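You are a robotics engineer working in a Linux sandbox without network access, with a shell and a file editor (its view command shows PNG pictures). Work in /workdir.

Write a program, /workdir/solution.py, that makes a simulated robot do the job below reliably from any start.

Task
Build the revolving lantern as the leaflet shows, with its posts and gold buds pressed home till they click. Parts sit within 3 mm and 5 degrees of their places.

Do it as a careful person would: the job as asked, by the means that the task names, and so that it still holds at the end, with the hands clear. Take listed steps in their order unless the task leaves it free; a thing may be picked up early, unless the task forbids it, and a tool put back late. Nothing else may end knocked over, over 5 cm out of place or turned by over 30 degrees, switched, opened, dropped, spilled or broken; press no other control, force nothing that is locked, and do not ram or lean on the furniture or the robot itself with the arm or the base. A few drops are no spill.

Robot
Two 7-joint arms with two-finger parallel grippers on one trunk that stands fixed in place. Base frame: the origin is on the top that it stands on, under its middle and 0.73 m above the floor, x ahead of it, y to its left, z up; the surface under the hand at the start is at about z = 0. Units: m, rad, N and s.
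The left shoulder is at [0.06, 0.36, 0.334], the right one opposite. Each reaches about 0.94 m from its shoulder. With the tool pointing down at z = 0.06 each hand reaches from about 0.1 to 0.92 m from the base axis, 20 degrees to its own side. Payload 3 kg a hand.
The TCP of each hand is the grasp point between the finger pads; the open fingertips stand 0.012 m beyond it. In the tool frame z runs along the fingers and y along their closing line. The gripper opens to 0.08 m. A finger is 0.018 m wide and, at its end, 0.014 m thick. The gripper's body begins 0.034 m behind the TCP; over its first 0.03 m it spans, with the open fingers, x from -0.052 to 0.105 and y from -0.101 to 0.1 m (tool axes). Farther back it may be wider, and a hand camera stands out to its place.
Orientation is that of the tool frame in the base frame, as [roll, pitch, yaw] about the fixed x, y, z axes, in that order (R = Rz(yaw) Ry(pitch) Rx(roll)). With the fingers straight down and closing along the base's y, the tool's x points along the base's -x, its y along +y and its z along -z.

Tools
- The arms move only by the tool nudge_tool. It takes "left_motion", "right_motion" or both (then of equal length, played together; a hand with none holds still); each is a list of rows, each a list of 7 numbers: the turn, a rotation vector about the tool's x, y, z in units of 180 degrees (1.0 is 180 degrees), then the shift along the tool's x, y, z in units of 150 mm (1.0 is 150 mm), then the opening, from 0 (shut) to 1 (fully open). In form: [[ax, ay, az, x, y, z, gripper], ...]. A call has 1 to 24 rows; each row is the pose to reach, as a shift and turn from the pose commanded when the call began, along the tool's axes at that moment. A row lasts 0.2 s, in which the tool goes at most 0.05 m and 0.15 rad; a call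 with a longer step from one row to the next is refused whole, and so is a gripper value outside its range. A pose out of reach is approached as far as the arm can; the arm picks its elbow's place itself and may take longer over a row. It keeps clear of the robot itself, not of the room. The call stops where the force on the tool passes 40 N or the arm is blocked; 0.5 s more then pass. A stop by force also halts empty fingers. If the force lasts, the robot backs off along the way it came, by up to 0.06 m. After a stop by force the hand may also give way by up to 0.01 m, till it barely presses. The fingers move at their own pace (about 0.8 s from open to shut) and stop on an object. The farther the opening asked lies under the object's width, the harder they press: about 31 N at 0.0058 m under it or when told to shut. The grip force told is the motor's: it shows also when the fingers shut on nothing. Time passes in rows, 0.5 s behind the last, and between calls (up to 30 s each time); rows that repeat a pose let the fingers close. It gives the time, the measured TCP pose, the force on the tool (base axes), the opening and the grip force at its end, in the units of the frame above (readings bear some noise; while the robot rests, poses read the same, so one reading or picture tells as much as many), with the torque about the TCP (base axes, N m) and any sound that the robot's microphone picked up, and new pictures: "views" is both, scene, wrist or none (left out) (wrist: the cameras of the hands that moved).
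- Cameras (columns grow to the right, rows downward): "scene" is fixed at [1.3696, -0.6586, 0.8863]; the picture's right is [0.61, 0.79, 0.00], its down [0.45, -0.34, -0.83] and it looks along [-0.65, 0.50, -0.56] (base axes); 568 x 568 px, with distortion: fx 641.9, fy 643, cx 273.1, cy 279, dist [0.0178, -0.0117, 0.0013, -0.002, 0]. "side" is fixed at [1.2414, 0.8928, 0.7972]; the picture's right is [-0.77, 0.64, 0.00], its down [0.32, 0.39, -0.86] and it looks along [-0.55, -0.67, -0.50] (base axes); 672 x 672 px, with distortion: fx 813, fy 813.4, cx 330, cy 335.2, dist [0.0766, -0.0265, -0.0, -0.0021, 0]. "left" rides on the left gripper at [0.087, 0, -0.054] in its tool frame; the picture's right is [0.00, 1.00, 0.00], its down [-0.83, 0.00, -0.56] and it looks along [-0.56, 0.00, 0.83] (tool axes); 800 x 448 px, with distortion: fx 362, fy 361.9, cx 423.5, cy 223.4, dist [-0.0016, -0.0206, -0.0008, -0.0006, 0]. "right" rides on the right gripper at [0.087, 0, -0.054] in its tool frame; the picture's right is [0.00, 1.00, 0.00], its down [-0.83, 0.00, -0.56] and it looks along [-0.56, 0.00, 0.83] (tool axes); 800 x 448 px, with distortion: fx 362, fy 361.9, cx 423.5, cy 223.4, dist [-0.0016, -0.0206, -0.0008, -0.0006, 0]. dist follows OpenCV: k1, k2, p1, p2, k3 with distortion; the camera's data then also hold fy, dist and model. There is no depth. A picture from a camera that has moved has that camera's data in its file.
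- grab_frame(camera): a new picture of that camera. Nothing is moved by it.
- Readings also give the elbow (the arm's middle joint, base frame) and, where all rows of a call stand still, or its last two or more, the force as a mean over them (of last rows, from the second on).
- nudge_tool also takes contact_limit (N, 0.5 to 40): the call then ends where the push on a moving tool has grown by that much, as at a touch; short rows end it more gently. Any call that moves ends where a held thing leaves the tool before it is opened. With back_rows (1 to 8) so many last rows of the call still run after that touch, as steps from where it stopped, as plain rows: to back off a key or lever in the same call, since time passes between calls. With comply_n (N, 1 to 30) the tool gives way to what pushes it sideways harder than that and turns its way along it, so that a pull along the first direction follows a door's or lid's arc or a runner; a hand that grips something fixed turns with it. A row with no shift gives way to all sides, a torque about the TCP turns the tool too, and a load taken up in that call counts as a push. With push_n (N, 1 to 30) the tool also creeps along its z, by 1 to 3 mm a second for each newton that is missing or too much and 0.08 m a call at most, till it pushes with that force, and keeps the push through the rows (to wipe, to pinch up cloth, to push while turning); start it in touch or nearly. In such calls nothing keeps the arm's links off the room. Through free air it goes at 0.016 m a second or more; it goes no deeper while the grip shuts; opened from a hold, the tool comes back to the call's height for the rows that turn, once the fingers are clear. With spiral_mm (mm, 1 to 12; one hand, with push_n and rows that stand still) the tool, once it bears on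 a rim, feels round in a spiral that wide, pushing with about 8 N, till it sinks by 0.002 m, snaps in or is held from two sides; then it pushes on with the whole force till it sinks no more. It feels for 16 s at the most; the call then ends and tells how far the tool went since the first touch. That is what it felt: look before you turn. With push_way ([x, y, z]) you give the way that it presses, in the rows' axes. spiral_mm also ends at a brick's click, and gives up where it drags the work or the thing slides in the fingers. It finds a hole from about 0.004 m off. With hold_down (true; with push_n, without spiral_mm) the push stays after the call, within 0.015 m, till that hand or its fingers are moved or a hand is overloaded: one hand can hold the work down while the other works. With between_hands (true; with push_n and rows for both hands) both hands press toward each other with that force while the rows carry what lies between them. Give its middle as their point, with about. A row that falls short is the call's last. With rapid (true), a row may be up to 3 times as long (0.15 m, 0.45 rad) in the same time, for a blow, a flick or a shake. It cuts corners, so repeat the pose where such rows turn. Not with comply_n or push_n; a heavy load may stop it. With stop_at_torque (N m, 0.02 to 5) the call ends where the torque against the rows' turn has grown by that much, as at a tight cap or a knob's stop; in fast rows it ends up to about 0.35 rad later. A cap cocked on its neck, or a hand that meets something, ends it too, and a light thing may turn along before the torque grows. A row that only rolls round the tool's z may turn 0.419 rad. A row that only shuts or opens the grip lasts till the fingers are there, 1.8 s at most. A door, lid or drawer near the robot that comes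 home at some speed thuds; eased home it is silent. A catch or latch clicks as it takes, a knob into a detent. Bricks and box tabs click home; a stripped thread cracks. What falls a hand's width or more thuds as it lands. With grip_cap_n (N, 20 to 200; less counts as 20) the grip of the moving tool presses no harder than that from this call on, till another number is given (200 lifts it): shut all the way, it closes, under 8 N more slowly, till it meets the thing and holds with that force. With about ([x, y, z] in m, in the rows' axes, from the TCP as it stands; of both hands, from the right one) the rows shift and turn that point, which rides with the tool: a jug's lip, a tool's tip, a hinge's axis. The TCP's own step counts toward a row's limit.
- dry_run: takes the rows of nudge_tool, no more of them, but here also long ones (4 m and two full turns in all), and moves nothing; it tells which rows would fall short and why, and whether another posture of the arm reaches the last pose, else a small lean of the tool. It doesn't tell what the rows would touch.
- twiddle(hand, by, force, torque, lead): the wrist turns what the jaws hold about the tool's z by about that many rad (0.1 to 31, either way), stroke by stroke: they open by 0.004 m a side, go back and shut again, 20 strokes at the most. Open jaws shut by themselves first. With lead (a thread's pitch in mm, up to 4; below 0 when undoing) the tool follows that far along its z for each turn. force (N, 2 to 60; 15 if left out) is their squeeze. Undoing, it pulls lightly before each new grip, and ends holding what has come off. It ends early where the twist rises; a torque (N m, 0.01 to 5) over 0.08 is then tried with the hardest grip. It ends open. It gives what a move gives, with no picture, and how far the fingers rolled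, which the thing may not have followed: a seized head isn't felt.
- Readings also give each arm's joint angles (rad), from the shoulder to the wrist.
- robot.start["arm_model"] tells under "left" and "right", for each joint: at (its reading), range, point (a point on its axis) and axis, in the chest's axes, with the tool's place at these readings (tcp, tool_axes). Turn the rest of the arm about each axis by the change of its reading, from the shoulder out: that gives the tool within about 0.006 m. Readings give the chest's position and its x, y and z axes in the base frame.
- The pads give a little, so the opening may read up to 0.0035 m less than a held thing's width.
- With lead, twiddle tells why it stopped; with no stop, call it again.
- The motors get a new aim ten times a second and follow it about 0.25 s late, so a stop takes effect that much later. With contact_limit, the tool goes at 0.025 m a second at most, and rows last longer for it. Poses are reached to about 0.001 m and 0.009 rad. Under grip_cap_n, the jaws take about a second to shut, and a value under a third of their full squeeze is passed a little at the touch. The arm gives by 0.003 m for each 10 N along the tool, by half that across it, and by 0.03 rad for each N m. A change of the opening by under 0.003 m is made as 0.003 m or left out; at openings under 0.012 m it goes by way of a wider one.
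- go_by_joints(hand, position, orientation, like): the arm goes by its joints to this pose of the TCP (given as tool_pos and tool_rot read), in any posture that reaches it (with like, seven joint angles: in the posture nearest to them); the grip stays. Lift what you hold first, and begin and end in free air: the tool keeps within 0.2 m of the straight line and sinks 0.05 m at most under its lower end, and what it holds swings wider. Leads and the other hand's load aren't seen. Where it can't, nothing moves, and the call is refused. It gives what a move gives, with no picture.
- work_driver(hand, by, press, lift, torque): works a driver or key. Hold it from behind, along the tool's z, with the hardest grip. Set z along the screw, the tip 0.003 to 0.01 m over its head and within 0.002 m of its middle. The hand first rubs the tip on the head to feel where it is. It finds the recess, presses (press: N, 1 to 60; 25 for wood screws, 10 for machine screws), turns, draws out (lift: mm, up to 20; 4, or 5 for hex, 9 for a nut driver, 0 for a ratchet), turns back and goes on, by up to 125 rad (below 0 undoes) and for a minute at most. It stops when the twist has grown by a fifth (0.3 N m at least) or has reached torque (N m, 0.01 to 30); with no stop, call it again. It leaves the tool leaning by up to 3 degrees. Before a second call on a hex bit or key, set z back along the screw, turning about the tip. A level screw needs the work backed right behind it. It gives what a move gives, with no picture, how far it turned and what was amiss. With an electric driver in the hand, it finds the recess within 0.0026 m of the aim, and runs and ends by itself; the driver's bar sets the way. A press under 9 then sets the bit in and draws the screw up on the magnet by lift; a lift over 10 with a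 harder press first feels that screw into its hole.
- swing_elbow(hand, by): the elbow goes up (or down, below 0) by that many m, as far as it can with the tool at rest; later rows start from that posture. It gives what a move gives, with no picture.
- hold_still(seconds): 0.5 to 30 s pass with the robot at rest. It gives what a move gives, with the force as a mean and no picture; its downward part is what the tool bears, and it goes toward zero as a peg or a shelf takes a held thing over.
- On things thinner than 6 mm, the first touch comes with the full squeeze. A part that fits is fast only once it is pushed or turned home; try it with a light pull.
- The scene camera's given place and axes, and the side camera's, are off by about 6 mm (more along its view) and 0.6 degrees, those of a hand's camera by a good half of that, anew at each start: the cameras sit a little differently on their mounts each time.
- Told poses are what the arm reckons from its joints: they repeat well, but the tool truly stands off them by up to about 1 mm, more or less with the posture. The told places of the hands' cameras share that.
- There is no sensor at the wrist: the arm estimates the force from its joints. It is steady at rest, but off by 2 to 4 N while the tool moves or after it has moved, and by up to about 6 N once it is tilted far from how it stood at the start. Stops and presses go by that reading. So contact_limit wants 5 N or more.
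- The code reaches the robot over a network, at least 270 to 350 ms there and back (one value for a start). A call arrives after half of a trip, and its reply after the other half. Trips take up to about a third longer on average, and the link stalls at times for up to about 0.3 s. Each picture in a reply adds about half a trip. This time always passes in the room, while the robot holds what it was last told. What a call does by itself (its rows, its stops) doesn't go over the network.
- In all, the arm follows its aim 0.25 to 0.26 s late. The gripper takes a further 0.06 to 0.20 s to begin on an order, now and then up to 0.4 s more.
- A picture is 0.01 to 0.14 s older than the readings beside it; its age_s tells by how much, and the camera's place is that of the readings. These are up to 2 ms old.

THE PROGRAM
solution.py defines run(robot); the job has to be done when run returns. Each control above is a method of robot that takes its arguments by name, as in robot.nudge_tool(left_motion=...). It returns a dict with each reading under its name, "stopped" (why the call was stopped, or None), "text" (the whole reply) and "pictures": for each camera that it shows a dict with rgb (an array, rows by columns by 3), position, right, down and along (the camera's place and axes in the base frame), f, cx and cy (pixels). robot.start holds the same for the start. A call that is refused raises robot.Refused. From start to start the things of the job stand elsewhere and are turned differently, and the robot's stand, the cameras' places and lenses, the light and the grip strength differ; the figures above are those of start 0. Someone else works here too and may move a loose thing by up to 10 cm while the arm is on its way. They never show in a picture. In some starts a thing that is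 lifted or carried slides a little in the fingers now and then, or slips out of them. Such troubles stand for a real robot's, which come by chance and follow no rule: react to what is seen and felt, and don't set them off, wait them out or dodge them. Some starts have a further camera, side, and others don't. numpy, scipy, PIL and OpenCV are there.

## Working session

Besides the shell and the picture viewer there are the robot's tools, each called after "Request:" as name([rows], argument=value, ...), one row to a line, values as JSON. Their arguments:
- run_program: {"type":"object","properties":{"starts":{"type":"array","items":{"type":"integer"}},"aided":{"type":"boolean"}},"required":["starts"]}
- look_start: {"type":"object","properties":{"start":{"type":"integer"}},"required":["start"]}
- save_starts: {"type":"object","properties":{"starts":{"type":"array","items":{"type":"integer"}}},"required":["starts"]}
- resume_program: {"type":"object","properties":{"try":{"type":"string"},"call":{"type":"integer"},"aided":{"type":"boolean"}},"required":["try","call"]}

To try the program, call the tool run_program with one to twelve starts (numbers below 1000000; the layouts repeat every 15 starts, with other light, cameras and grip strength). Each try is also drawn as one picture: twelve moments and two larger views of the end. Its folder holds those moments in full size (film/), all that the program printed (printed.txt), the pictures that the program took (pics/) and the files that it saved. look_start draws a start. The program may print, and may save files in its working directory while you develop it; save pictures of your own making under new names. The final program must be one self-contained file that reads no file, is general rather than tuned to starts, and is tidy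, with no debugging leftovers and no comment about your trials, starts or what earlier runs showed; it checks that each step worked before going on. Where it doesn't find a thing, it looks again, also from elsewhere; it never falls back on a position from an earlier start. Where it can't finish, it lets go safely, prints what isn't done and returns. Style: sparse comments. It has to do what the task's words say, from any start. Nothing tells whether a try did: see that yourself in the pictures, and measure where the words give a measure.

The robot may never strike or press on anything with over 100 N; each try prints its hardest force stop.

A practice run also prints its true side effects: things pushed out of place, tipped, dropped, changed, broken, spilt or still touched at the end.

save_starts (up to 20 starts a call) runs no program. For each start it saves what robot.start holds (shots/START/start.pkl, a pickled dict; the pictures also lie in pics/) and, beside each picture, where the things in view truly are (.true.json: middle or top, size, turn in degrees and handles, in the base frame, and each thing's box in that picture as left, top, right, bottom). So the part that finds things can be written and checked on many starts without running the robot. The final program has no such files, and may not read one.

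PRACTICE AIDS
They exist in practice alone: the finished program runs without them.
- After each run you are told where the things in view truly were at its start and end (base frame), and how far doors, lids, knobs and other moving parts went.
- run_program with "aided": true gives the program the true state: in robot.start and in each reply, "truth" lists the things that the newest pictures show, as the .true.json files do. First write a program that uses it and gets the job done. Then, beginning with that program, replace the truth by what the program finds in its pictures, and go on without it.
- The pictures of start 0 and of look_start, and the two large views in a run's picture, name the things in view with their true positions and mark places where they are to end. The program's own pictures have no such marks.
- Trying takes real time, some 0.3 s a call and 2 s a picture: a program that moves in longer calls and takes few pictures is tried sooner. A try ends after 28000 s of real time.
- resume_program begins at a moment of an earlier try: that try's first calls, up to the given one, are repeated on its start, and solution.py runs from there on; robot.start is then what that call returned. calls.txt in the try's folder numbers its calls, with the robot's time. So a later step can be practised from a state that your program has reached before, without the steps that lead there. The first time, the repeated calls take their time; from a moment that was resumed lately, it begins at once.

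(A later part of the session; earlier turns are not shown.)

Request:
run_program(starts=[1077,1078,1079,1080,1081,1082,1083,1084,1085,1086,1087,1088], aided=true)

```text
start 1077: the program ran to its end; ended at 1006 s after 467 calls; force stops 0; side effects: none; picture: runs/023_start1077/film.png
truly, at the start (base frame, m): pivot lamp middle [0.6, -0.076, 0.068], turned 122.0 degrees; fish drum middle [0.438, 0.225, 0.065], turned 134.0 degrees; yellow screen middle [0.41, -0.317, 0.086], turned -180.0 degrees; yellow screen middle [0.41, -0.207, 0.086], turned -180.0 degrees; pink screen middle [0.41, -0.262, 0.086], turned -180.0 degrees; pink screen middle [0.41, -0.152, 0.086], turned -180.0 degrees; lantern top frame middle [0.457, 0.431, 0.029], turned 107.0 degrees; lantern post middle [0.55, -0.32, 0.102], turned 90.0 degrees; lantern post middle [0.55, -0.265, 0.102], turned 90.0 degrees; lantern post middle [0.55, -0.21, 0.102], turned 90.0 degrees; lantern post middle [0.55, -0.155, 0.102], turned 90.0 degrees; gold bud middle [0.611, 0.416, 0.023], turned 156.0 degrees; gold bud middle [0.605, 0.281, 0.023], turned -141.0 degrees; gold bud middle [0.611, -0.004, 0.023], turned 81.0 degrees; gold bud middle [0.682, 0.157, 0.011], turned -9.0 degrees; lantern base middle [0.475, 0.055, 0.03], turned 90.0 degrees
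truly, at the end (base frame, m): pivot lamp middle [0.476, 0.055, 0.096], turned 67.0 degrees; fish drum middle [0.475, 0.055, 0.123], turned 133.0 degrees; yellow screen middle [0.543, 0.055, 0.11], turned -90.0 degrees; yellow screen middle [0.407, 0.056, 0.11], turned 90.0 degrees; pink screen middle [0.476, 0.123, 0.11], turned 180.0 degrees; pink screen middle [0.475, -0.013, 0.11], turned 179.0 degrees; lantern top frame middle [0.476, 0.055, 0.199], turned 89.0 degrees; lantern post middle [0.408, 0.124, 0.114], turned 179.0 degrees; lantern post middle [0.544, 0.123, 0.114], turned 90.0 degrees; lantern post middle [0.407, -0.012, 0.114], turned 89.0 degrees; lantern post middle [0.543, -0.013, 0.114], turned 89.0 degrees; gold bud middle [0.407, -0.012, 0.206], turned -106.0 degrees; gold bud middle [0.543, -0.013, 0.206], turned -121.0 degrees; gold bud middle [0.544, 0.123, 0.206], turned 59.0 degrees; gold bud middle [0.408, 0.124, 0.206], turned -60.0 degrees; lime middle [0.42, -0.63, 0.111], turned 100.0 degrees
The lantern is built.

start 1078: the program ran to its end; ended at 1109 s after 500 calls; force stops 0; side effects: none; picture: runs/023_start1078/film.png
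truly, at the start (base frame, m): pivot lamp middle [0.6, -0.12, 0.068], turned -48.0 degrees; fish drum middle [0.434, 0.216, 0.065], turned 89.0 degrees; yellow screen middle [0.41, -0.317, 0.086], turned -180.0 degrees; yellow screen middle [0.41, -0.207, 0.086], turned -180.0 degrees; pink screen middle [0.41, -0.262, 0.086], turned -180.0 degrees; pink screen middle [0.41, -0.152, 0.086], turned -180.0 degrees; lantern top frame middle [0.601, 0.397, 0.029], turned -176.0 degrees; lantern post middle [0.55, -0.32, 0.102], turned 90.0 degrees; lantern post middle [0.55, -0.265, 0.102], turned 90.0 degrees; lantern post middle [0.55, -0.21, 0.102], turned 90.0 degrees; lantern post middle [0.55, -0.155, 0.102], turned 90.0 degrees; gold bud middle [0.446, 0.353, 0.023], turned -39.0 degrees; gold bud middle [0.614, -0.049, 0.023], turned -2.0 degrees; gold bud middle [0.622, 0.21, 0.023], turned 21.0 degrees; gold bud middle [0.294, 0.304, 0.011], turned -82.0 degrees; lantern base middle [0.475, 0.055, 0.03], turned 90.0 degrees
truly, at the end (base frame, m): pivot lamp middle [0.474, 0.058, 0.096], turned -21.0 degrees; fish drum middle [0.474, 0.058, 0.123], turned 75.0 degrees; yellow screen middle [0.542, 0.059, 0.11], turned -89.0 degrees; yellow screen middle [0.406, 0.057, 0.11], turned 91.0 degrees; pink screen middle [0.472, 0.126, 0.11], turned -179.0 degrees; pink screen middle [0.475, -0.01, 0.11], turned -179.0 degrees; lantern top frame middle [0.474, 0.057, 0.199], turned -89.0 degrees; lantern post middle [0.404, 0.125, 0.114], turned -179.0 degrees; lantern post middle [0.407, -0.011, 0.114], turned 91.0 degrees; lantern post middle [0.543, -0.009, 0.114], turned 91.0 degrees; lantern post middle [0.54, 0.127, 0.114], turned 92.0 degrees; gold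 bud middle [0.404, 0.125, 0.206], turned 91.0 degrees; gold bud middle [0.407, -0.011, 0.206], turned 17.0 degrees; gold bud middle [0.543, -0.009, 0.206], turned -87.0 degrees; gold bud middle [0.54, 0.127, 0.206], turned 58.0 degrees; lime middle [0.42, -0.63, 0.111], turned 100.0 degrees
Trying again: the bud is not where it was.
The lantern is built.

start 1079: the program ran to its end; ended at 1213 s after 534 calls; force stops 0; side effects: none; picture: runs/023_start1079/film.png
truly, at the start (base frame, m): pivot lamp middle [0.611, -0.361, 0.068], turned 33.0 degrees; fish drum middle [0.433, 0.109, 0.065], turned -9.0 degrees; yellow screen middle [0.41, -0.417, 0.086], turned -180.0 degrees; yellow screen middle [0.41, -0.307, 0.086], turned -180.0 degrees; pink screen middle [0.41, -0.362, 0.086], turned -180.0 degrees; pink screen middle [0.41, -0.252, 0.086], turned -180.0 degrees; lantern top frame middle [0.465, 0.311, 0.029], turned -95.0 degrees; lantern post middle [0.55, -0.42, 0.102], turned 90.0 degrees; lantern post middle [0.55, -0.365, 0.102], turned 90.0 degrees; lantern post middle [0.55, -0.31, 0.102], turned 90.0 degrees; lantern post middle [0.55, -0.255, 0.102], turned 90.0 degrees; gold bud middle [0.651, 0.18, 0.011], turned -92.0 degrees; gold bud middle [0.659, 0.03, 0.015], turned -13.0 degrees; gold bud middle [0.59, 0.278, 0.023], turned -155.0 degrees; gold bud middle [0.625, 0.108, 0.023], turned 129.0 degrees; lantern base middle [0.475, -0.045, 0.03], turned 90.0 degrees
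truly, at the end (base frame, m): pivot lamp middle [0.476, -0.045, 0.096], turned 68.0 degrees; fish drum middle [0.476, -0.045, 0.123], turned -24.0 degrees; yellow screen middle [0.543, -0.045, 0.11], turned -90.0 degrees; yellow screen middle [0.408, -0.044, 0.11], turned 90.0 degrees; pink screen middle [0.476, 0.023, 0.11], turned -180.0 degrees; pink screen middle [0.476, -0.112, 0.11], turned 180.0 degrees; lantern top frame middle [0.476, -0.045, 0.199], turned -90.0 degrees; lantern post middle [0.407, -0.113, 0.114], turned -180.0 degrees; lantern post middle [0.543, -0.113, 0.114], turned 90.0 degrees; lantern post middle [0.544, 0.023, 0.114], turned 90.0 degrees; lantern post middle [0.408, 0.023, 0.114], turned 90.0 degrees; gold bud middle [0.407, -0.113, 0.206], turned 106.0 degrees; gold bud middle [0.408, 0.023, 0.206], turned 30.0 degrees; gold bud middle [0.544, 0.023, 0.206], turned 76.0 degrees; gold bud middle [0.543, -0.113, 0.206], turned 16.0 degrees; lime middle [0.42, -0.73, 0.111], turned 100.0 degrees
Trying again: the bud is not where it was.
The lantern is built.

start 1080: the program ran to its end; ended at 1163 s after 517 calls; force stops 0; side effects: none; picture: runs/023_start1080/film.png
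truly, at the start (base frame, m): pivot lamp middle [0.437, -0.207, 0.068], turned 63.0 degrees; fish drum middle [0.659, 0.014, 0.061], turned 60.0 degrees; yellow screen middle [0.41, -0.417, 0.086], turned -180.0 degrees; yellow screen middle [0.41, -0.307, 0.086], turned -180.0 degrees; pink screen middle [0.41, -0.362, 0.086], turned -180.0 degrees; pink screen middle [0.41, -0.252, 0.086], turned -180.0 degrees; lantern top frame middle [0.517, 0.361, 0.029], turned -104.0 degrees; lantern post middle [0.55, -0.42, 0.102], turned 90.0 degrees; lantern post middle [0.55, -0.365, 0.102], turned 90.0 degrees; lantern post middle [0.55, -0.31, 0.102], turned 90.0 degrees; lantern post middle [0.55, -0.255, 0.102], turned 90.0 degrees; gold bud middle [0.472, 0.082, 0.023], turned -91.0 degrees; gold bud middle [0.51, 0.152, 0.023], turned -105.0 degrees; gold bud middle [0.425, 0.111, 0.023], turned 107.0 degrees; gold bud middle [0.651, 0.223, 0.011], turned -154.0 degrees; lantern base middle [0.475, -0.045, 0.03], turned 90.0 degrees
truly, at the end (base frame, m): pivot lamp middle [0.475, -0.045, 0.096], turned 68.0 degrees; fish drum middle [0.476, -0.044, 0.123], turned -46.0 degrees; yellow screen middle [0.543, -0.046, 0.11], turned -90.0 degrees; yellow screen middle [0.407, -0.045, 0.11], turned -90.0 degrees; pink screen middle [0.475, 0.023, 0.11], turned -180.0 degrees; pink screen middle [0.476, -0.113, 0.11], turned -180.0 degrees; lantern top frame middle [0.475, -0.045, 0.199], turned -90.0 degrees; lantern post middle [0.407, -0.113, 0.114], turned -180.0 degrees; lantern post middle [0.543, -0.113, 0.114], turned 90.0 degrees; lantern post middle [0.543, 0.023, 0.114], turned 90.0 degrees; lantern post middle [0.407, 0.023, 0.114], turned 90.0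 degrees; gold bud middle [0.543, 0.023, 0.206], turned 60.0 degrees; gold bud middle [0.407, 0.023, 0.206], turned 121.0 degrees; gold bud middle [0.543, -0.113, 0.206], turned 75.0 degrees; gold bud middle [0.407, -0.113, 0.206], turned 75.0 degrees; lime middle [0.42, -0.73, 0.111], turned 100.0 degrees
Trying again: the bud is not where it was.
The lantern is built.

start 1081: the program ran to its end; ended at 977 s after 451 calls; force stops 0; side effects: none; picture: runs/023_start1081/film.png
truly, at the start (base frame, m): pivot lamp middle [0.613, -0.076, 0.068], turned -132.0 degrees; fish drum middle [0.454, 0.211, 0.065], turned -170.0 degrees; yellow screen middle [0.41, -0.317, 0.086], turned -180.0 degrees; yellow screen middle [0.41, -0.207, 0.086], turned -180.0 degrees; pink screen middle [0.41, -0.262, 0.086], turned -180.0 degrees; pink screen middle [0.41, -0.152, 0.086], turned -180.0 degrees; lantern top frame middle [0.42, 0.385, 0.029], turned 90.0 degrees; lantern post middle [0.55, -0.32, 0.102], turned 90.0 degrees; lantern post middle [0.55, -0.265, 0.102], turned 90.0 degrees; lantern post middle [0.55, -0.21, 0.102], turned 90.0 degrees; lantern post middle [0.55, -0.155, 0.102], turned 90.0 degrees; gold bud middle [0.529, 0.452, 0.023], turned -40.0 degrees; gold bud middle [0.593, 0.109, 0.023], turned 167.0 degrees; gold bud middle [0.334, 0.272, 0.023], turned 153.0 degrees; gold bud middle [0.574, 0.301, 0.023], turned 29.0 degrees; lantern base middle [0.475, 0.055, 0.03], turned 90.0 degrees
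truly, at the end (base frame, m): pivot lamp middle [0.476, 0.055, 0.096], turned -158.0 degrees; fish drum middle [0.476, 0.055, 0.123], turned 175.0 degrees; yellow screen middle [0.544, 0.055, 0.11], turned -90.0 degrees; yellow screen middle [0.409, 0.056, 0.11], turned 90.0 degrees; pink screen middle [0.477, 0.123, 0.11], turned 180.0 degrees; pink screen middle [0.476, -0.012, 0.11], turned 180.0 degrees; lantern top frame middle [0.476, 0.055, 0.199], turned 90.0 degrees; lantern post middle [0.408, 0.124, 0.114], turned 180.0 degrees; lantern post middle [0.408, -0.012, 0.114], turned 90.0 degrees; lantern post middle [0.544, -0.013, 0.114], turned 90.0 degrees; lantern post middle [0.544, 0.123, 0.114], turned 90.0 degrees; gold bud middle [0.544, -0.013, 0.206], turned -120.0 degrees; gold bud middle [0.408, -0.012, 0.206], turned -107.0 degrees; gold bud middle [0.408, 0.124, 0.206], turned 121.0 degrees; gold bud middle [0.544, 0.123, 0.206], turned 59.0 degrees; lime middle [0.42, -0.63, 0.111], turned 100.0 degrees
The lantern is built.

start 1082: the program ran to its end; ended at 1193 s after 545 calls; force stops 0; side effects: none; picture: runs/023_start1082/film.png
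truly, at the start (base frame, m): pivot lamp middle [0.374, -0.166, 0.068], turned 173.0 degrees; fish drum middle [0.631, 0.085, 0.065], turned 14.0 degrees; yellow screen middle [0.41, -0.417, 0.086], turned -180.0 degrees; yellow screen middle [0.41, -0.307, 0.086], turned -180.0 degrees; pink screen middle [0.41, -0.362, 0.086], turned -180.0 degrees; pink screen middle [0.41, -0.252, 0.086], turned -180.0 degrees; lantern top frame middle [0.43, 0.249, 0.029], turned -172.0 degrees; lantern post middle [0.55, -0.42, 0.102], turned 90.0 degrees; lantern post middle [0.55, -0.365, 0.102], turned 90.0 degrees; lantern post middle [0.55, -0.31, 0.102], turned 90.0 degrees; lantern post middle [0.55, -0.255, 0.102], turned 90.0 degrees; gold bud middle [0.631, -0.113, 0.023], turned 162.0 degrees; gold bud middle [0.349, -0.034, 0.023], turned -179.0 degrees; gold bud middle [0.55, 0.088, 0.023], turned -16.0 degrees; gold bud middle [0.459, 0.08, 0.023], turned 5.0 degrees; lantern base middle [0.475, -0.045, 0.03], turned 90.0 degrees
truly, at the end (base frame, m): pivot lamp middle [0.475, -0.045, 0.096], turned 162.0 degrees; fish drum middle [0.475, -0.045, 0.123], turned 29.0 degrees; yellow screen middle [0.542, -0.044, 0.11], turned -90.0 degrees; yellow screen middle [0.407, -0.045, 0.11], turned 90.0 degrees; pink screen middle [0.475, 0.024, 0.11], turned 180.0 degrees; pink screen middle [0.474, -0.113, 0.11], turned 180.0 degrees; lantern top frame middle [0.475, -0.044, 0.199], turned -180.0 degrees; lantern post middle [0.543, 0.023, 0.114], turned 90.0 degrees; lantern post middle [0.407, 0.023, 0.114], turned 90.0 degrees; lantern post middle [0.407, -0.113, 0.114], turned 90.0 degrees; lantern post middle [0.543, -0.113, 0.114], turned 90.0 degrees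; gold bud middle [0.407, -0.113, 0.206], turned 105.0 degrees; gold bud middle [0.543, -0.113, 0.206], turned 106.0 degrees; gold bud middle [0.407, 0.023, 0.206], turned -72.0 degrees; gold bud middle [0.543, 0.023, 0.206], turned 90.0 degrees; lime middle [0.42, -0.73, 0.111], turned 100.0 degrees
Trying again: the bud has slipped out.
Trying again: the bud has slipped.
On putting it down: the bud has slipped out.
The lantern is built.

start 1083: the program ran to its end; ended at 528 s after 200 calls; force stops 0; side effects: none; picture: runs/023_start1083/film.png
truly, at the start (base frame, m): pivot lamp middle [0.402, -0.47, 0.018], turned -2.0 degrees; fish drum middle [0.416, 0.218, 0.065], turned 85.0 degrees; yellow screen middle [0.41, -0.317, 0.086], turned -180.0 degrees; yellow screen middle [0.41, -0.207, 0.086], turned -180.0 degrees; pink screen middle [0.41, -0.262, 0.086], turned -180.0 degrees; pink screen middle [0.41, -0.152, 0.086], turned -180.0 degrees; lantern top frame middle [0.42, 0.385, 0.029], turned 90.0 degrees; lantern post middle [0.55, -0.32, 0.102], turned 90.0 degrees; lantern post middle [0.55, -0.265, 0.102], turned 90.0 degrees; lantern post middle [0.55, -0.21, 0.102], turned 90.0 degrees; lantern post middle [0.55, -0.155, 0.102], turned 90.0 degrees; gold bud middle [0.597, 0.105, 0.023], turned 169.0 degrees; gold bud middle [0.603, 0.339, 0.023], turned -110.0 degrees; gold bud middle [0.592, 0.264, 0.023], turned -50.0 degrees; gold bud middle [0.549, 0.223, 0.023], turned -64.0 degrees; lime middle [0.42, -0.63, 0.111], turned 100.0 degrees
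truly, at the end (base frame, m): pivot lamp middle [0.469, -0.443, 0.012], turned -115.0 degrees; fish drum middle [0.416, 0.218, 0.065], turned 85.0 degrees; yellow screen middle [0.41, -0.317, 0.086], turned -180.0 degrees; yellow screen middle [0.41, -0.207, 0.086], turned -180.0 degrees; pink screen middle [0.41, -0.262, 0.086], turned -180.0 degrees; pink screen middle [0.41, -0.152, 0.086], turned -180.0 degrees; lantern top frame middle [0.42, 0.385, 0.029], turned 90.0 degrees; lantern post middle [0.407, 0.123, 0.114], turned 0.0 degrees; lantern post middle [0.407, -0.013, 0.114], turned 90.0 degrees; lantern post middle [0.543, -0.013, 0.114], turned 90.0 degrees; lantern post middle [0.543, 0.123, 0.114], turned 91.0 degrees; gold bud middle [0.591, 0.435, 0.023], turned -44.0 degrees; gold bud middle [0.603, 0.339, 0.023], turned -110.0 degrees; gold bud middle [0.592, 0.264, 0.023], turned -50.0 degrees; gold bud middle [0.55, 0.377, 0.023], turned -45.0 degrees; lime middle [0.42, -0.63, 0.111], turned 100.0 degrees
Trying again: there is no room round the lamp.
Trying again: no lamp is within reach.
Trying again: no lamp is within reach.
Trying again: no lamp is within reach.
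Trying again: no lamp is within reach.
Trying again: no lamp is within reach.
Trying again: no lamp is within reach.
Trying again: no lamp is within reach.
Trying again: no lamp is within reach.
Stopped: the lamp could not be placed. Not placed: 1 x lamp, 1 x drum, 2 x yellow screen, 2 x pink screen, 1 x top frame, 4 x bud

start 1084: the program ran to its end; ended at 1311 s after 586 calls; force stops 0; side effects: none; picture: runs/023_start1084/film.png
truly, at the start (base frame, m): pivot lamp middle [0.505, -0.575, 0.012], turned 179.0 degrees; fish drum middle [0.583, 0.112, 0.065], turned -71.0 degrees; yellow screen middle [0.41, -0.417, 0.086], turned -180.0 degrees; yellow screen middle [0.41, -0.307, 0.086], turned -180.0 degrees; pink screen middle [0.41, -0.362, 0.086], turned -180.0 degrees; pink screen middle [0.41, -0.252, 0.086], turned -180.0 degrees; lantern top frame middle [0.42, 0.285, 0.029], turned 90.0 degrees; lantern post middle [0.55, -0.42, 0.102], turned 90.0 degrees; lantern post middle [0.55, -0.365, 0.102], turned 90.0 degrees; lantern post middle [0.55, -0.31, 0.102], turned 90.0 degrees; lantern post middle [0.55, -0.255, 0.102], turned 90.0 degrees; gold bud middle [0.65, -0.083, 0.011], turned 41.0 degrees; gold bud middle [0.478, 0.068, 0.023], turned -161.0 degrees; gold bud middle [0.586, 0.225, 0.023], turned -4.0 degrees; gold bud middle [0.42, 0.143, 0.023], turned -55.0 degrees; lantern base middle [0.475, -0.045, 0.03], turned 90.0 degrees
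truly, at the end (base frame, m): pivot lamp middle [0.475, -0.045, 0.096], turned 77.0 degrees; fish drum middle [0.475, -0.045, 0.123], turned -117.0 degrees; yellow screen middle [0.543, -0.045, 0.11], turned -90.0 degrees; yellow screen middle [0.407, -0.044, 0.11], turned 90.0 degrees; pink screen middle [0.475, 0.023, 0.11], turned 180.0 degrees; pink screen middle [0.475, -0.113, 0.11], turned 180.0 degrees; lantern top frame middle [0.475, -0.045, 0.199], turned 90.0 degrees; lantern post middle [0.407, -0.113, 0.114], turned 90.0 degrees; lantern post middle [0.543, -0.113, 0.114], turned 90.0 degrees; lantern post middle [0.543, 0.023, 0.114], turned 90.0 degrees; lantern post middle [0.407, 0.023, 0.114], turned 89.0 degrees; gold bud middle [0.407, -0.113, 0.206], turned 105.0 degrees; gold bud middle [0.407, 0.023, 0.206], turned 122.0 degrees; gold bud middle [0.543, 0.023, 0.206], turned 59.0 degrees; gold bud middle [0.543, -0.113, 0.206], turned 105.0 degrees; lime middle [0.42, -0.73, 0.111], turned 100.0 degrees
Trying again: the fingers met something at the bud.
Trying again: the bud has slipped.
Trying again: there is no room round the bud.
Trying again: the drum is not where it was.
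The lantern is built.

start 1085: the program ran to its end; ended at 1224 s after 540 calls; force stops 0; side effects: none; picture: runs/023_start1085/film.png
truly, at the start (base frame, m): pivot lamp middle [0.552, -0.108, 0.068], turned -10.0 degrees; fish drum middle [0.564, 0.216, 0.065], turned 165.0 degrees; yellow screen middle [0.41, -0.317, 0.086], turned -180.0 degrees; yellow screen middle [0.41, -0.207, 0.086], turned -180.0 degrees; pink screen middle [0.41, -0.262, 0.086], turned -180.0 degrees; pink screen middle [0.41, -0.152, 0.086], turned -180.0 degrees; lantern top frame middle [0.42, 0.385, 0.029], turned 90.0 degrees; lantern post middle [0.55, -0.32, 0.102], turned 90.0 degrees; lantern post middle [0.55, -0.265, 0.102], turned 90.0 degrees; lantern post middle [0.55, -0.21, 0.102], turned 90.0 degrees; lantern post middle [0.55, -0.155, 0.102], turned 90.0 degrees; gold bud middle [0.67, 0.32, 0.011], turned 40.0 degrees; gold bud middle [0.654, 0.196, 0.011], turned -7.0 degrees; gold bud middle [0.355, 0.097, 0.023], turned -94.0 degrees; gold bud middle [0.588, 0.466, 0.023], turned -66.0 degrees; lantern base middle [0.475, 0.055, 0.03], turned 90.0 degrees
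truly, at the end (base frame, m): pivot lamp middle [0.475, 0.054, 0.096], turned 9.0 degrees; fish drum middle [0.475, 0.054, 0.123], turned 166.0 degrees; yellow screen middle [0.543, 0.055, 0.11], turned -89.0 degrees; yellow screen middle [0.407, 0.054, 0.11], turned 90.0 degrees; pink screen middle [0.474, 0.122, 0.11], turned -180.0 degrees; pink screen middle [0.476, -0.014, 0.11], turned -180.0 degrees; lantern top frame middle [0.475, 0.053, 0.199], turned 90.0 degrees; lantern post middle [0.406, 0.122, 0.114], turned -180.0 degrees; lantern post middle [0.543, -0.013, 0.114], turned 91.0 degrees; lantern post middle [0.542, 0.123, 0.114], turned 91.0 degrees; lantern post middle [0.407, -0.014, 0.114], turned 90.0 degrees; gold bud middle [0.543, -0.013, 0.206], turned 92.0 degrees; gold bud middle [0.406, 0.122, 0.206], turned 88.0 degrees; gold bud middle [0.407, -0.014, 0.206], turned -106.0 degrees; gold bud middle [0.542, 0.123, 0.206], turned 60.0 degrees; lime middle [0.42, -0.63, 0.111], turned 100.0 degrees
Trying again: there is no room round the bud.
Trying again: there is no room round the bud.
Trying again: there is no room round the bud.
Trying again: there is no room round the bud.
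Trying again: there is no room round the bud.
The lantern is built.

start 1086: the program ran to its end; ended at 1114 s after 502 calls; force stops 0; side effects: none; picture: runs/023_start1086/film.png
truly, at the start (base frame, m): pivot lamp middle [0.569, 0.247, 0.068], turned -76.0 degrees; fish drum middle [0.418, 0.312, 0.065], turned -88.0 degrees; yellow screen middle [0.41, -0.267, 0.086], turned -180.0 degrees; yellow screen middle [0.41, -0.157, 0.086], turned -180.0 degrees; pink screen middle [0.41, -0.212, 0.086], turned -180.0 degrees; pink screen middle [0.41, -0.102, 0.086], turned -180.0 degrees; lantern top frame middle [0.425, 0.466, 0.029], turned -98.0 degrees; lantern post middle [0.55, -0.27, 0.102], turned 90.0 degrees; lantern post middle [0.55, -0.215, 0.102], turned 90.0 degrees; lantern post middle [0.55, -0.16, 0.102], turned 90.0 degrees; lantern post middle [0.55, -0.105, 0.102], turned 90.0 degrees; gold bud middle [0.335, 0.198, 0.024], turned 0.0 degrees; gold bud middle [0.594, 0.291, 0.023], turned -139.0 degrees; gold bud middle [0.515, 0.305, 0.023], turned 159.0 degrees; gold bud middle [0.518, 0.238, 0.023], turned 129.0 degrees; lantern base middle [0.475, 0.105, 0.03], turned 90.0 degrees
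truly, at the end (base frame, m): pivot lamp middle [0.475, 0.105, 0.096], turned -68.0 degrees; fish drum middle [0.475, 0.104, 0.123], turned -103.0 degrees; yellow screen middle [0.543, 0.105, 0.11], turned -90.0 degrees; yellow screen middle [0.406, 0.106, 0.11], turned -90.0 degrees; pink screen middle [0.475, 0.174, 0.11], turned -180.0 degrees; pink screen middle [0.475, 0.038, 0.11], turned 180.0 degrees; lantern top frame middle [0.474, 0.105, 0.199], turned -90.0 degrees; lantern post middle [0.407, 0.174, 0.114], turned 180.0 degrees; lantern post middle [0.407, 0.038, 0.114], turned 90.0 degrees; lantern post middle [0.543, 0.037, 0.114], turned 90.0 degrees; lantern post middle [0.543, 0.173, 0.114], turned 90.0 degrees; gold bud middle [0.407, 0.038, 0.206], turned -87.0 degrees; gold bud middle [0.543, 0.037, 0.206], turned -74.0 degrees; gold bud middle [0.407, 0.174, 0.206], turned 73.0 degrees; gold bud middle [0.543, 0.173, 0.206], turned 60.0 degrees; lime middle [0.42, -0.58, 0.111], turned 100.0 degrees
Trying again: the bud was not caught.
The lantern is built.

start 1087: the program ran to its end; ended at 1038 s after 479 calls; force stops 0; side effects: none; picture: runs/023_start1087/film.png
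truly, at the start (base frame, m): pivot lamp middle [0.615, -0.076, 0.068], turned 143.0 degrees; fish drum middle [0.407, 0.104, 0.065], turned -1.0 degrees; yellow screen middle [0.41, -0.417, 0.086], turned -180.0 degrees; yellow screen middle [0.41, -0.307, 0.086], turned -180.0 degrees; pink screen middle [0.41, -0.362, 0.086], turned -180.0 degrees; pink screen middle [0.41, -0.252, 0.086], turned -180.0 degrees; lantern top frame middle [0.427, 0.317, 0.029], turned 163.0 degrees; lantern post middle [0.55, -0.42, 0.102], turned 90.0 degrees; lantern post middle [0.55, -0.365, 0.102], turned 90.0 degrees; lantern post middle [0.55, -0.31, 0.102], turned 90.0 degrees; lantern post middle [0.55, -0.255, 0.102], turned 90.0 degrees; gold bud middle [0.6, 0.148, 0.023], turned -89.0 degrees; gold bud middle [0.6, 0.05, 0.023], turned 170.0 degrees; gold bud middle [0.466, 0.179, 0.023], turned 64.0 degrees; gold bud middle [0.688, 0.215, 0.011], turned 119.0 degrees; lantern base middle [0.475, -0.045, 0.03], turned 90.0 degrees
truly, at the end (base frame, m): pivot lamp middle [0.476, -0.046, 0.096], turned 68.0 degrees; fish drum middle [0.476, -0.046, 0.123], turned -16.0 degrees; yellow screen middle [0.544, -0.045, 0.11], turned -89.0 degrees; yellow screen middle [0.408, -0.046, 0.11], turned 90.0 degrees; pink screen middle [0.475, 0.023, 0.11], turned -180.0 degrees; pink screen middle [0.476, -0.113, 0.11], turned -179.0 degrees; lantern top frame middle [0.476, -0.046, 0.199], turned -180.0 degrees; lantern post middle [0.408, -0.114, 0.114], turned 90.0 degrees; lantern post middle [0.544, -0.113, 0.114], turned 90.0 degrees; lantern post middle [0.543, 0.023, 0.114], turned 91.0 degrees; lantern post middle [0.407, 0.022, 0.114], turned 90.0 degrees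; gold bud middle [0.408, -0.114, 0.206], turned 74.0 degrees; gold bud middle [0.543, 0.023, 0.206], turned 91.0 degrees; gold bud middle [0.407, 0.022, 0.206], turned 89.0 degrees; gold bud middle [0.544, -0.113, 0.206], turned 165.0 degrees; lime middle [0.42, -0.73, 0.111], turned 100.0 degrees
The lantern is built.

start 1088: the program ran to its end; ended at 1135 s after 517 calls; force stops 0; side effects: none; picture: runs/023_start1088/film.png
truly, at the start (base frame, m): pivot lamp middle [0.617, -0.206, 0.068], turned 68.0 degrees; fish drum middle [0.653, 0.204, 0.062], turned 163.0 degrees; yellow screen middle [0.41, -0.417, 0.086], turned -180.0 degrees; yellow screen middle [0.41, -0.307, 0.086], turned -180.0 degrees; pink screen middle [0.41, -0.362, 0.086], turned -180.0 degrees; pink screen middle [0.41, -0.252, 0.086], turned -180.0 degrees; lantern top frame middle [0.436, 0.321, 0.029], turned -97.0 degrees; lantern post middle [0.55, -0.42, 0.102], turned 90.0 degrees; lantern post middle [0.55, -0.365, 0.102], turned 90.0 degrees; lantern post middle [0.55, -0.31, 0.102], turned 90.0 degrees; lantern post middle [0.55, -0.255, 0.102], turned 90.0 degrees; gold bud middle [0.499, 0.118, 0.023], turned -120.0 degrees; gold bud middle [0.658, 0.009, 0.01], turned 5.0 degrees; gold bud middle [0.446, 0.129, 0.023], turned 85.0 degrees; gold bud middle [0.342, 0.141, 0.023], turned -23.0 degrees; lantern base middle [0.475, -0.045, 0.03], turned 90.0 degrees
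truly, at the end (base frame, m): pivot lamp middle [0.475, -0.046, 0.096], turned 68.0 degrees; fish drum middle [0.475, -0.047, 0.123], turned -121.0 degrees; yellow screen middle [0.543, -0.045, 0.11], turned -90.0 degrees; yellow screen middle [0.407, -0.045, 0.11], turned 90.0 degrees; pink screen middle [0.474, 0.022, 0.11], turned -180.0 degrees; pink screen middle [0.475, -0.113, 0.11], turned -180.0 degrees; lantern top frame middle [0.475, -0.045, 0.199], turned -90.0 degrees; lantern post middle [0.407, 0.022, 0.114], turned -90.0 degrees; lantern post middle [0.407, -0.114, 0.114], turned 90.0 degrees; lantern post middle [0.543, -0.113, 0.114], turned 90.0 degrees; lantern post middle [0.543, 0.023, 0.114], turned 90.0 degrees; gold bud middle [0.407, 0.022, 0.206], turned 121.0 degrees; gold bud middle [0.407, -0.114, 0.206], turned 16.0 degrees; gold bud middle [0.543, -0.113, 0.206], turned -105.0 degrees; gold bud middle [0.543, 0.023, 0.206], turned 90.0 degrees; lime middle [0.42, -0.73, 0.111], turned 100.0 degrees
The lantern is built.
```

```bash
cd /workdir; grep -v -E "nudge_tool|track_l" runs/023_start1083/log.txt | cut -c1-200 | sed -n 3,20p; for s in 1084 1085; do echo == $s;  grep -v -E "track_lan" runs/023_start$s/log.txt | grep -B4 -E " ! (insert|shift)" | cut -c1-200; done
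```

```text
  44   79.1  33.7 shift lamp right cost 11.1 pick([ 401.7 -465.4   21.6] y-93 l0) place([ 473.5 -446.8   21.6] y135 l0)
  48  120.7  33.9   track_part -> share 0.69 moved [ 0.6 -1.4 -0.1] 0.2deg ERR [ 0.1 -0.8  0.1] tilt 90.0/90.0
  50  124.3  34.0   track_part -> share 0.67 moved [-0.4 -0.3 -0.8] 0.1deg ERR [-0.3 -1.1  0.1] tilt 90.0/90.0
  62  154.1  38.4 shift lamp right cost 6.2 pick([ 472.8 -446.3   21.6] y-45 l10) place([478.  113.8  92.2] y-30 l80)
  67  170.3  38.6   track_part -> share 0.45 moved [-3.7 -1.4  0.2] 4.4deg ERR [-2.3 -2.3  6.1] tilt 90.0/101.0
  69  173.9  38.8   track_part -> share 0.31 moved [ 0.8 -0.2  0.2] 0.6deg ERR [-0.4 -0.3  0.1] tilt 100.3/101.0
  69  173.9  38.8   ! shift there is no room round the lamp
  69  173.9  38.8 free_hands 
  69  173.9  63.2 shift bud left cost 11.2 pick([596.4 105.3  26.4] y170 l0) place([590.7 435.9  26.4] y-45 l0)
  73  207.5  63.3   track_part -> share 0.75 moved [ 0.1 -0.4 -0. ] 0.6deg ERR [-0.2 -0.2  0.1] tilt 90.0/90.0
  75  211.1  63.4   track_part -> share 0.78 moved [ 0.   0.  -0.1] 0.0deg ERR [-0.2 -0.1  0.1] tilt 90.0/90.0
  87  237.9  83.2 shift bud left cost 10.1 pick([550.4 223.6  26.6] y-154 l0) place([551.5 377.1  26.6] y-135 l0)
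  92  266.1  83.3   track_part -> share 0.78 moved [ 0.1 -0.7 -0. ] 0.3deg ERR [ 0.2 -0.7  0.1] tilt 90.0/90.0
  94  269.7  83.4   track_part -> share 0.77 moved [-0.1  0.1 -0.3] 0.3deg ERR [ 0.1 -0.6  0.1] tilt 90.0/90.0
 106  295.9  99.7 insert post right cost 4.0 pick([ 549.9 -319.6  161.8] y92 l0) place([407.  123.5 172.6] y-0 l0)
 110  319.6  99.8   track_part -> share 0.67 moved [ 0.4  0.7 -0.5] 1.7deg ERR [0.4 1.4 0.3] tilt 0.6/0.0
 112  323.3  99.9   track_part -> share 0.75 moved [-0.2 -0.4  1. ] 0.7deg ERR [0.2 1.  1.3] tilt 0.2/0.0
 130  361.6 100.9   insert -> share 0.71 moved [0.2 0.1 0. ] 0.1deg
== 1084
  90  209.2  57.9 shift bud left cost 14.8 pick([474.5  70.   29.9] y-120 l0) place([586.9 314.   29.9] y-48 l0)
  96  231.9  58.1   track_part -> share 0.81 moved [ 1.3 -1.  -0. ] 0.8deg ERR [ 0.2 -1.   0.1] tilt 90.0/90.0
  98  235.5  58.2   track_part -> share 0.84 moved [-0.5 -0.  -0.7] 0.3deg ERR [-0.3 -1.   0.1] tilt 90.0/90.0
 100  239.1  58.2       nudge_tool left lim 8 pos [475.5  69.   48.6] F [-0.1  0.1 -1.5] open 0.0359 stopped in row 6 (left hand): the force on the tool changed by as much as was asked; the commanded 
 101  240.8  58.2   ! shift the fingers met something at the bud
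--
 104  257.1  69.7   track_part -> share 0.82 moved [ 0.2  0.3 -0. ] 1.1deg ERR [-0.1 -0.7  0.1] tilt 90.0/90.0
 106  260.6  69.9   track_part -> share 0.82 moved [-0.3  0.  -0.3] 0.8deg ERR [-0.3 -0.7  0.1] tilt 90.0/90.0
 108  264.7  69.9       nudge_tool left lim 8 pos [474.5  65.9  27.9] F [-0.7  0.5 -0.4] open 0.0329  []
 111  269.6  70.0   track_load -> slip [0.2 0.6 0.5] [-0.1 -0.1  0.1] open 25.2 ERR [-0.   0.1  0.4] tilt 89.8/90.0 foot [ -1.3 124.9  42.9]
 115  280.3  70.1   ! shift the bud has slipped
--
 141  347.7  80.2       nudge_tool left lim 6 pos [609.3 318.7  26.5] F [-0.5  0.5 -1.4] open 0.0289 stopped in row 22 (left hand): the force on the tool changed by as much as was asked; the commanded
 143  350.8  95.3 shift bud left cost 15.5 pick([475.8  69.5  32.4] y60 l0) place([551.2 293.   32.4] y-138 l0)
 148  374.2  95.4   track_part -> share 0.81 moved [-3.2  3.4 -0.1] 17.2deg ERR [-2.  -0.1  0.1] tilt 90.0/90.0
 150  377.7  95.5   track_part -> share 0.80 moved [ 0.9  0.  -0.8] 1.4deg ERR [-1.1 -0.   0.1] tilt 90.0/90.0
 150  377.7  95.5   ! shift there is no room round the bud
--
 278  649.3 133.5   insert -> share 0.59 moved [-0.  -0.4  0.6] 0.7deg
 278  649.3 134.1 insert drum left cost 2.8 pick([581.9 112.4 111. ] y-105 l0) place([475.  -44.2 169.1] y-105 l0)
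 279  651.8 134.1 park right
 284  660.7 134.3   ! track_part the drum is not where it was
 284  660.7 134.3   ! insert the drum is not where it was
== 1085
 403  878.0 111.4   ! cross the left arm has no clear way
 403  878.0 111.5   ! cross the left arm has no clear way
 408  890.4 111.7   track_part -> share 0.75 moved [-0.2 -0.  -0. ] 0.9deg ERR [-0.1 -0.1  0.1] tilt 90.0/90.0
 412  901.8 112.1   track_part -> share 0.74 moved [ 0.5 -0.  -0.1] 0.4deg ERR [ 0.5 -0.1  0.1] tilt 90.0/90.0
 412  901.8 112.2   ! shift there is no room round the bud
--
 413  909.0 119.0   ! cross the left arm has no clear way
 413  909.0 119.1   ! cross the left arm has no clear way
 415  914.3 119.2   track_part -> share 0.77 moved [-0.4 -0.1 -0. ] 0.5deg ERR [ 0.1 -0.2  0.1] tilt 90.0/90.0
 420  928.4 119.7   track_part -> share 0.75 moved [ 0.3  0.1 -0.2] 1.4deg ERR [ 0.4 -0.1  0.1] tilt 90.0/90.0
 420  928.4 119.7   ! shift there is no room round the bud
--
 465 1040.8 144.4   ! cross the left arm has no clear way
 465 1040.8 144.4   ! cross the left arm has no clear way
 469 1050.0 144.7   track_part -> share 0.74 moved [-0.   0.1 -0. ] 1.5deg ERR [ 0.3 -0.   0.1] tilt 90.0/90.0
 473 1061.4 145.2   track_part -> share 0.78 moved [ 0.2  0.1 -0.2] 0.7deg ERR [0.5 0.1 0.1] tilt 90.0/90.0
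 473 1061.4 145.2   ! shift there is no room round the bud
--
 474 1066.1 149.5   ! cross the left arm has no clear way
 474 1066.1 149.5   ! cross the left arm has no clear way
 479 1077.7 149.8   track_part -> share 0.74 moved [-0.4  0.1 -0. ] 0.5deg ERR [0.2 0.2 0.1] tilt 90.0/90.0
 483 1089.1 150.4   track_part -> share 0.72 moved [ 0.2 -0.1 -0. ] 0.2deg ERR [0.4 0.1 0.1] tilt 90.0/90.0
 483 1089.1 150.4   ! shift there is no room round the bud
--
 500 1141.7 162.1       nudge_tool left lim 6 pos [390.5 249.6  27. ] F [ 0.1 -0.1  1.5] open 0.0202 stopped in row 19 (left hand): the force on the tool changed by as much as was asked; the commanded
 502 1144.9 162.7 insert bud left cost 6.1 pick([389.9 253.7  29.1] y-90 l0) place([407.6 -19.5 204. ] y-90 l90)
 505 1149.8 162.8   track_part -> share 0.72 moved [ 2.4 -4.3  0. ] 16.3deg ERR [0.3 0.9 0.1] tilt 90.0/90.0
 509 1156.5 162.9   track_part -> share 0.74 moved [-0.1  0.  -0.1] 1.7deg ERR [0.1 0.9 0.1] tilt 90.0/90.0
 509 1156.5 162.9   ! insert there is no room round the bud
```

```bash
cd /workdir; for s in 1078 1079 1080 1082 1086; do echo == $s;  grep -v -E "track_lan" runs/023_start$s/log.txt | grep -B5 -A6 -E " ! (insert|shift)" | cut -c1-200; done
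```

```text
== 1078
 442  992.0 148.9       nudge_tool left lim 7 pos [541.3 -14.2 208.2] F [-1.2  0.  -0.6] open 0.0202  []
 443  994.1 148.9       nudge_tool left lim 36 pos [541.5 -14.  206.3] F [-0.3 -0.5 19.7] open 0.0202  ['heard: snap']
 446  998.3 148.9   insert -> share 0.36 moved [0.  0.  0.2] 0.0deg
 446  998.3 149.8 insert bud left cost 7.0 pick([372.  395.3  28.9] y-135 l15) place([407.2 -18.4 206.3] y-89 l75)
 452 1010.6 150.0   ! track_part the bud is not where it was
 452 1010.6 150.0   ! insert the bud is not where it was
 452 1010.6 150.0 free_hands 
 452 1010.6 150.0 search ['bud']
 470 1046.1 151.5   search -> [0]
 470 1046.1 152.0 insert bud left cost 7.2 pick([397.1 333.8  29.1] y-1 l0) place([407.2 -18.6 204.7] y-89 l90)
 474 1057.6 152.1   track_part -> share 0.79 moved [ 0.3  0.5 -0. ] 0.4deg ERR [0.9 0.4 0.1] tilt 90.0/90.0
 476 1061.2 152.2   track_part -> share 0.80 moved [ 0.  -0.1 -0.2] 0.3deg ERR [0.9 0.2 0.1] tilt 90.0/90.0
== 1079
  61  146.4  38.7   track_load -> slip [-0.1  0.2  0.5] [-0. -0.  0.] open 20.6 ERR [-0.9 -0.5 -0.8] tilt 0.2/0.0 foot [ 75.4 199.1  12.4]
  63  152.9  38.7       nudge_tool left lim 6 pos [551.7 155.4  27.4] F [-0.5 -0.4  0.4] open 0.0206 stopped in row 21 (left hand): the force on the tool changed by as much as was asked; the commanded
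  65  156.4  57.4 shift bud left cost 11.7 pick([624.1 107.1  29.1] y-140 l0) place([590.2 214.1  29.1] y-135 l0)
  70  182.8  57.6   track_part -> share 0.71 moved [ 0.8 -0.2 -0. ] 0.1deg ERR [ 1.  -0.2  0.1] tilt 90.0/90.0
  72  186.5  57.7   ! track_part the bud is not where it was
  72  186.5  57.7   ! shift the bud is not where it was
  72  186.5  57.7 free_hands 
  72  186.5  57.7 search ['bud']
  84  212.3  59.7   search -> [0]
  84  212.3  69.5 shift bud left cost 16.0 pick([649.9 180.8  16.7] y175 l0) place([610.3 194.1  29.1] y-135 l0)
  88  230.5  69.7   track_part -> share 0.73 moved [-0.1 -0.3 -0. ] 1.0deg ERR [ 0.3  0.3 -0.3] tilt 90.0/90.0
  90  234.1  69.8   track_part -> share 0.77 moved [-0.1  0.1 -0.1] 1.0deg ERR [ 0.2  0.4 -0.4] tilt 90.0/90.0
== 1080
  34   56.6   1.7 park right
  45   78.4  20.6   survey -> [('top frame', [517, 361, 29], 0), ('drum', [659, 15, 62], 13), ('post', [550, -254, 104], 0), ('post', [551, -420, 102], 0), ('post', [551, -309, 104], 0), ('post', [551
  45   78.4  35.4 shift bud left cost 10.7 pick([472.6  82.5  26.4] y-90 l0) place([431.  195.   26.4] y-90 l0)
  49  117.0  35.5   track_part -> share 0.78 moved [ 0.2  0.3 -0. ] 1.0deg ERR [0.7 0.5 0.1] tilt 90.0/90.0
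  51  120.6  35.6   ! track_part the bud is not where it was
  51  120.6  35.6   ! shift the bud is not where it was
  51  120.6  35.6 free_hands 
  51  120.6  35.6 search ['bud']
  63  145.6  38.1   search -> [0]
  63  145.6  51.8 shift bud left cost 9.2 pick([423.7 110.8  26.6] y-163 l0) place([389.9 133.6  26.6] y-135 l0)
  67  168.0  51.9   track_part -> share 0.74 moved [-0.  -0.4 -0. ] 0.3deg ERR [ 0.1 -0.1  0.1] tilt 90.0/90.0
  69  171.7  52.0   track_part -> share 0.74 moved [-0.2  0.2 -0.4] 0.4deg ERR [-0.1  0.1  0.1] tilt 90.0/90.0
== 1082
  68  166.9  42.5   track_part -> share 0.71 moved [-0.7  0.6 -0.1] 1.6deg ERR [-0.8  0.7  0.1] tilt 90.0/90.0
  70  170.5  42.6   track_part -> share 0.71 moved [-0.  -0.  -0.2] 0.3deg ERR [-0.8  0.7  0.1] tilt 90.0/90.0
  72  174.7  42.6       nudge_tool left lim 8 pos [538.1  89.8  28.3] F [ 0.6  0.4 -0.3] open 0.0385  []
  75  179.6  42.7   track_load -> slip [-0.2  0.2  0.7] [-0. -0. -0.] open 30.7 ERR [ 0.   0.7 -0.7] tilt 89.9/90.0 foot [ 77.5 147.8  42.4]
  79  189.3  42.7       nudge_tool left lim None pos [588.6 326.2  72.6] F [ 0.5 -0.1 -1.1] open 0.0 stopped in row 9 (left hand): the held thing left the tool; the commanded pose is now the measured 
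  79  189.3  42.7   ! shift the bud has slipped out
  79  189.3  42.7 free_hands 
  80  191.0  42.7 search ['bud']
  92  215.6  45.0   search -> [0]
  92  215.6  56.0 shift bud left cost 11.5 pick([ 631.6 -111.5   26.6] y-102 l0) place([352.5  95.1  26.6] y-180 l0)
  97  238.5  56.2   track_part -> share 0.70 moved [ 1.2  0.4 -0. ] 0.5deg ERR [1.5 0.4 0.1] tilt 90.0/88.0
  99  242.2  56.3   track_part -> share 0.68 moved [-0.3 -0.1 -0.4] 0.2deg ERR [1.2 0.4 0.1] tilt 90.0/88.0
--
 117  289.1  67.9   track_part -> share 0.67 moved [-0.  -0.9 -0. ] 0.1deg ERR [ 0.5 -0.6  0.1] tilt 90.0/90.0
 119  292.7  68.0   track_part -> share 0.70 moved [-0.3  0.5 -0.5] 0.2deg ERR [ 0.2 -0.1  0.1] tilt 90.0/90.0
 121  296.9  68.0       nudge_tool left lim 8 pos [345.5 -34.2  28.9] F [ 0.1 -0.7 -0.7] open 0.0385  []
 124  301.7  68.1   track_load -> slip [-3.5 -0.4  3.3] [ 0.  -0.1  0.1] open 29.6 ERR [-2.2  0.7 -3.8] tilt 90.0/90.0 foot [-128.4   -3.6   39.3]
 129  313.2  68.2       nudge_tool left lim 6 pos [509.6 110.3  42.1] F [ 0.7 -3.1 10.6] open 0.0155 stopped in row 18 (left hand): the force on the tool changed by as much as was asked; the commanded
 129  313.2  68.2   ! shift the bud has slipped
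 129  313.2  68.2 free_hands 
 130  314.4  68.2       nudge_tool left lim None pos [508.4 112.3  81.9] F [ 1.3 -1.5 -0.1] open 0.0 stopped in row 2 (left hand): the held thing left the tool; the commanded pose is now the measured 
 130  314.4  68.2   ! cross the bud has slipped out
 131  316.1  68.2 search ['bud']
 143  341.1  70.6   search -> [0]
 143  341.1  82.1 insert post right cost 3.6 pick([ 550.1 -364.6  162.3] y91 l1) place([407.6  23.3 172.9] y90 l0)
== 1086
 425  947.9 118.1   insert -> share 0.41 moved [ 0.2  0.1 -0.2] 0.1deg
 425  947.9 119.4 insert bud left cost 7.3 pick([589.5 465.   28.9] y180 l15) place([542.8  31.  205.9] y-90 l75)
 430  961.5 119.6   track_part -> share 0.56 moved [-0.1  0.9 -0. ] 3.2deg ERR [ 0.3 -0.1  0.1] tilt 90.0/90.0
 432  965.1 119.7   track_part -> share 0.55 moved [-0.5  0.5 -0.5] 0.4deg ERR [-0.2  0.4  0.1] tilt 90.0/90.0
 434  969.1 119.7       nudge_tool left lim 8 pos [588.7 466.4  28.7] F [-0.9 -4.9 -0.7] open 0.0344  []
 437  974.1 119.7   ! insert the bud was not caught
 437  974.1 119.7 free_hands 
 437  974.1 119.7 search ['bud']
 449 1000.1 122.1   search -> [0]
 449 1000.1 123.5 insert bud left cost 8.2 pick([630.3 604.5  16.9] y-135 l15) place([542.8  31.  205.9] y-90 l75)
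 453 1010.0 123.6   track_part -> share 0.66 moved [-1.9  1.1 -0. ] 4.9deg ERR [-0.7 -0.4  0.1] tilt 90.0/90.0
 455 1013.6 123.8   track_part -> share 0.68 moved [-0.   0.2 -0.3] 1.3deg ERR [-0.7 -0.2  0.1] tilt 90.0/90.0
```

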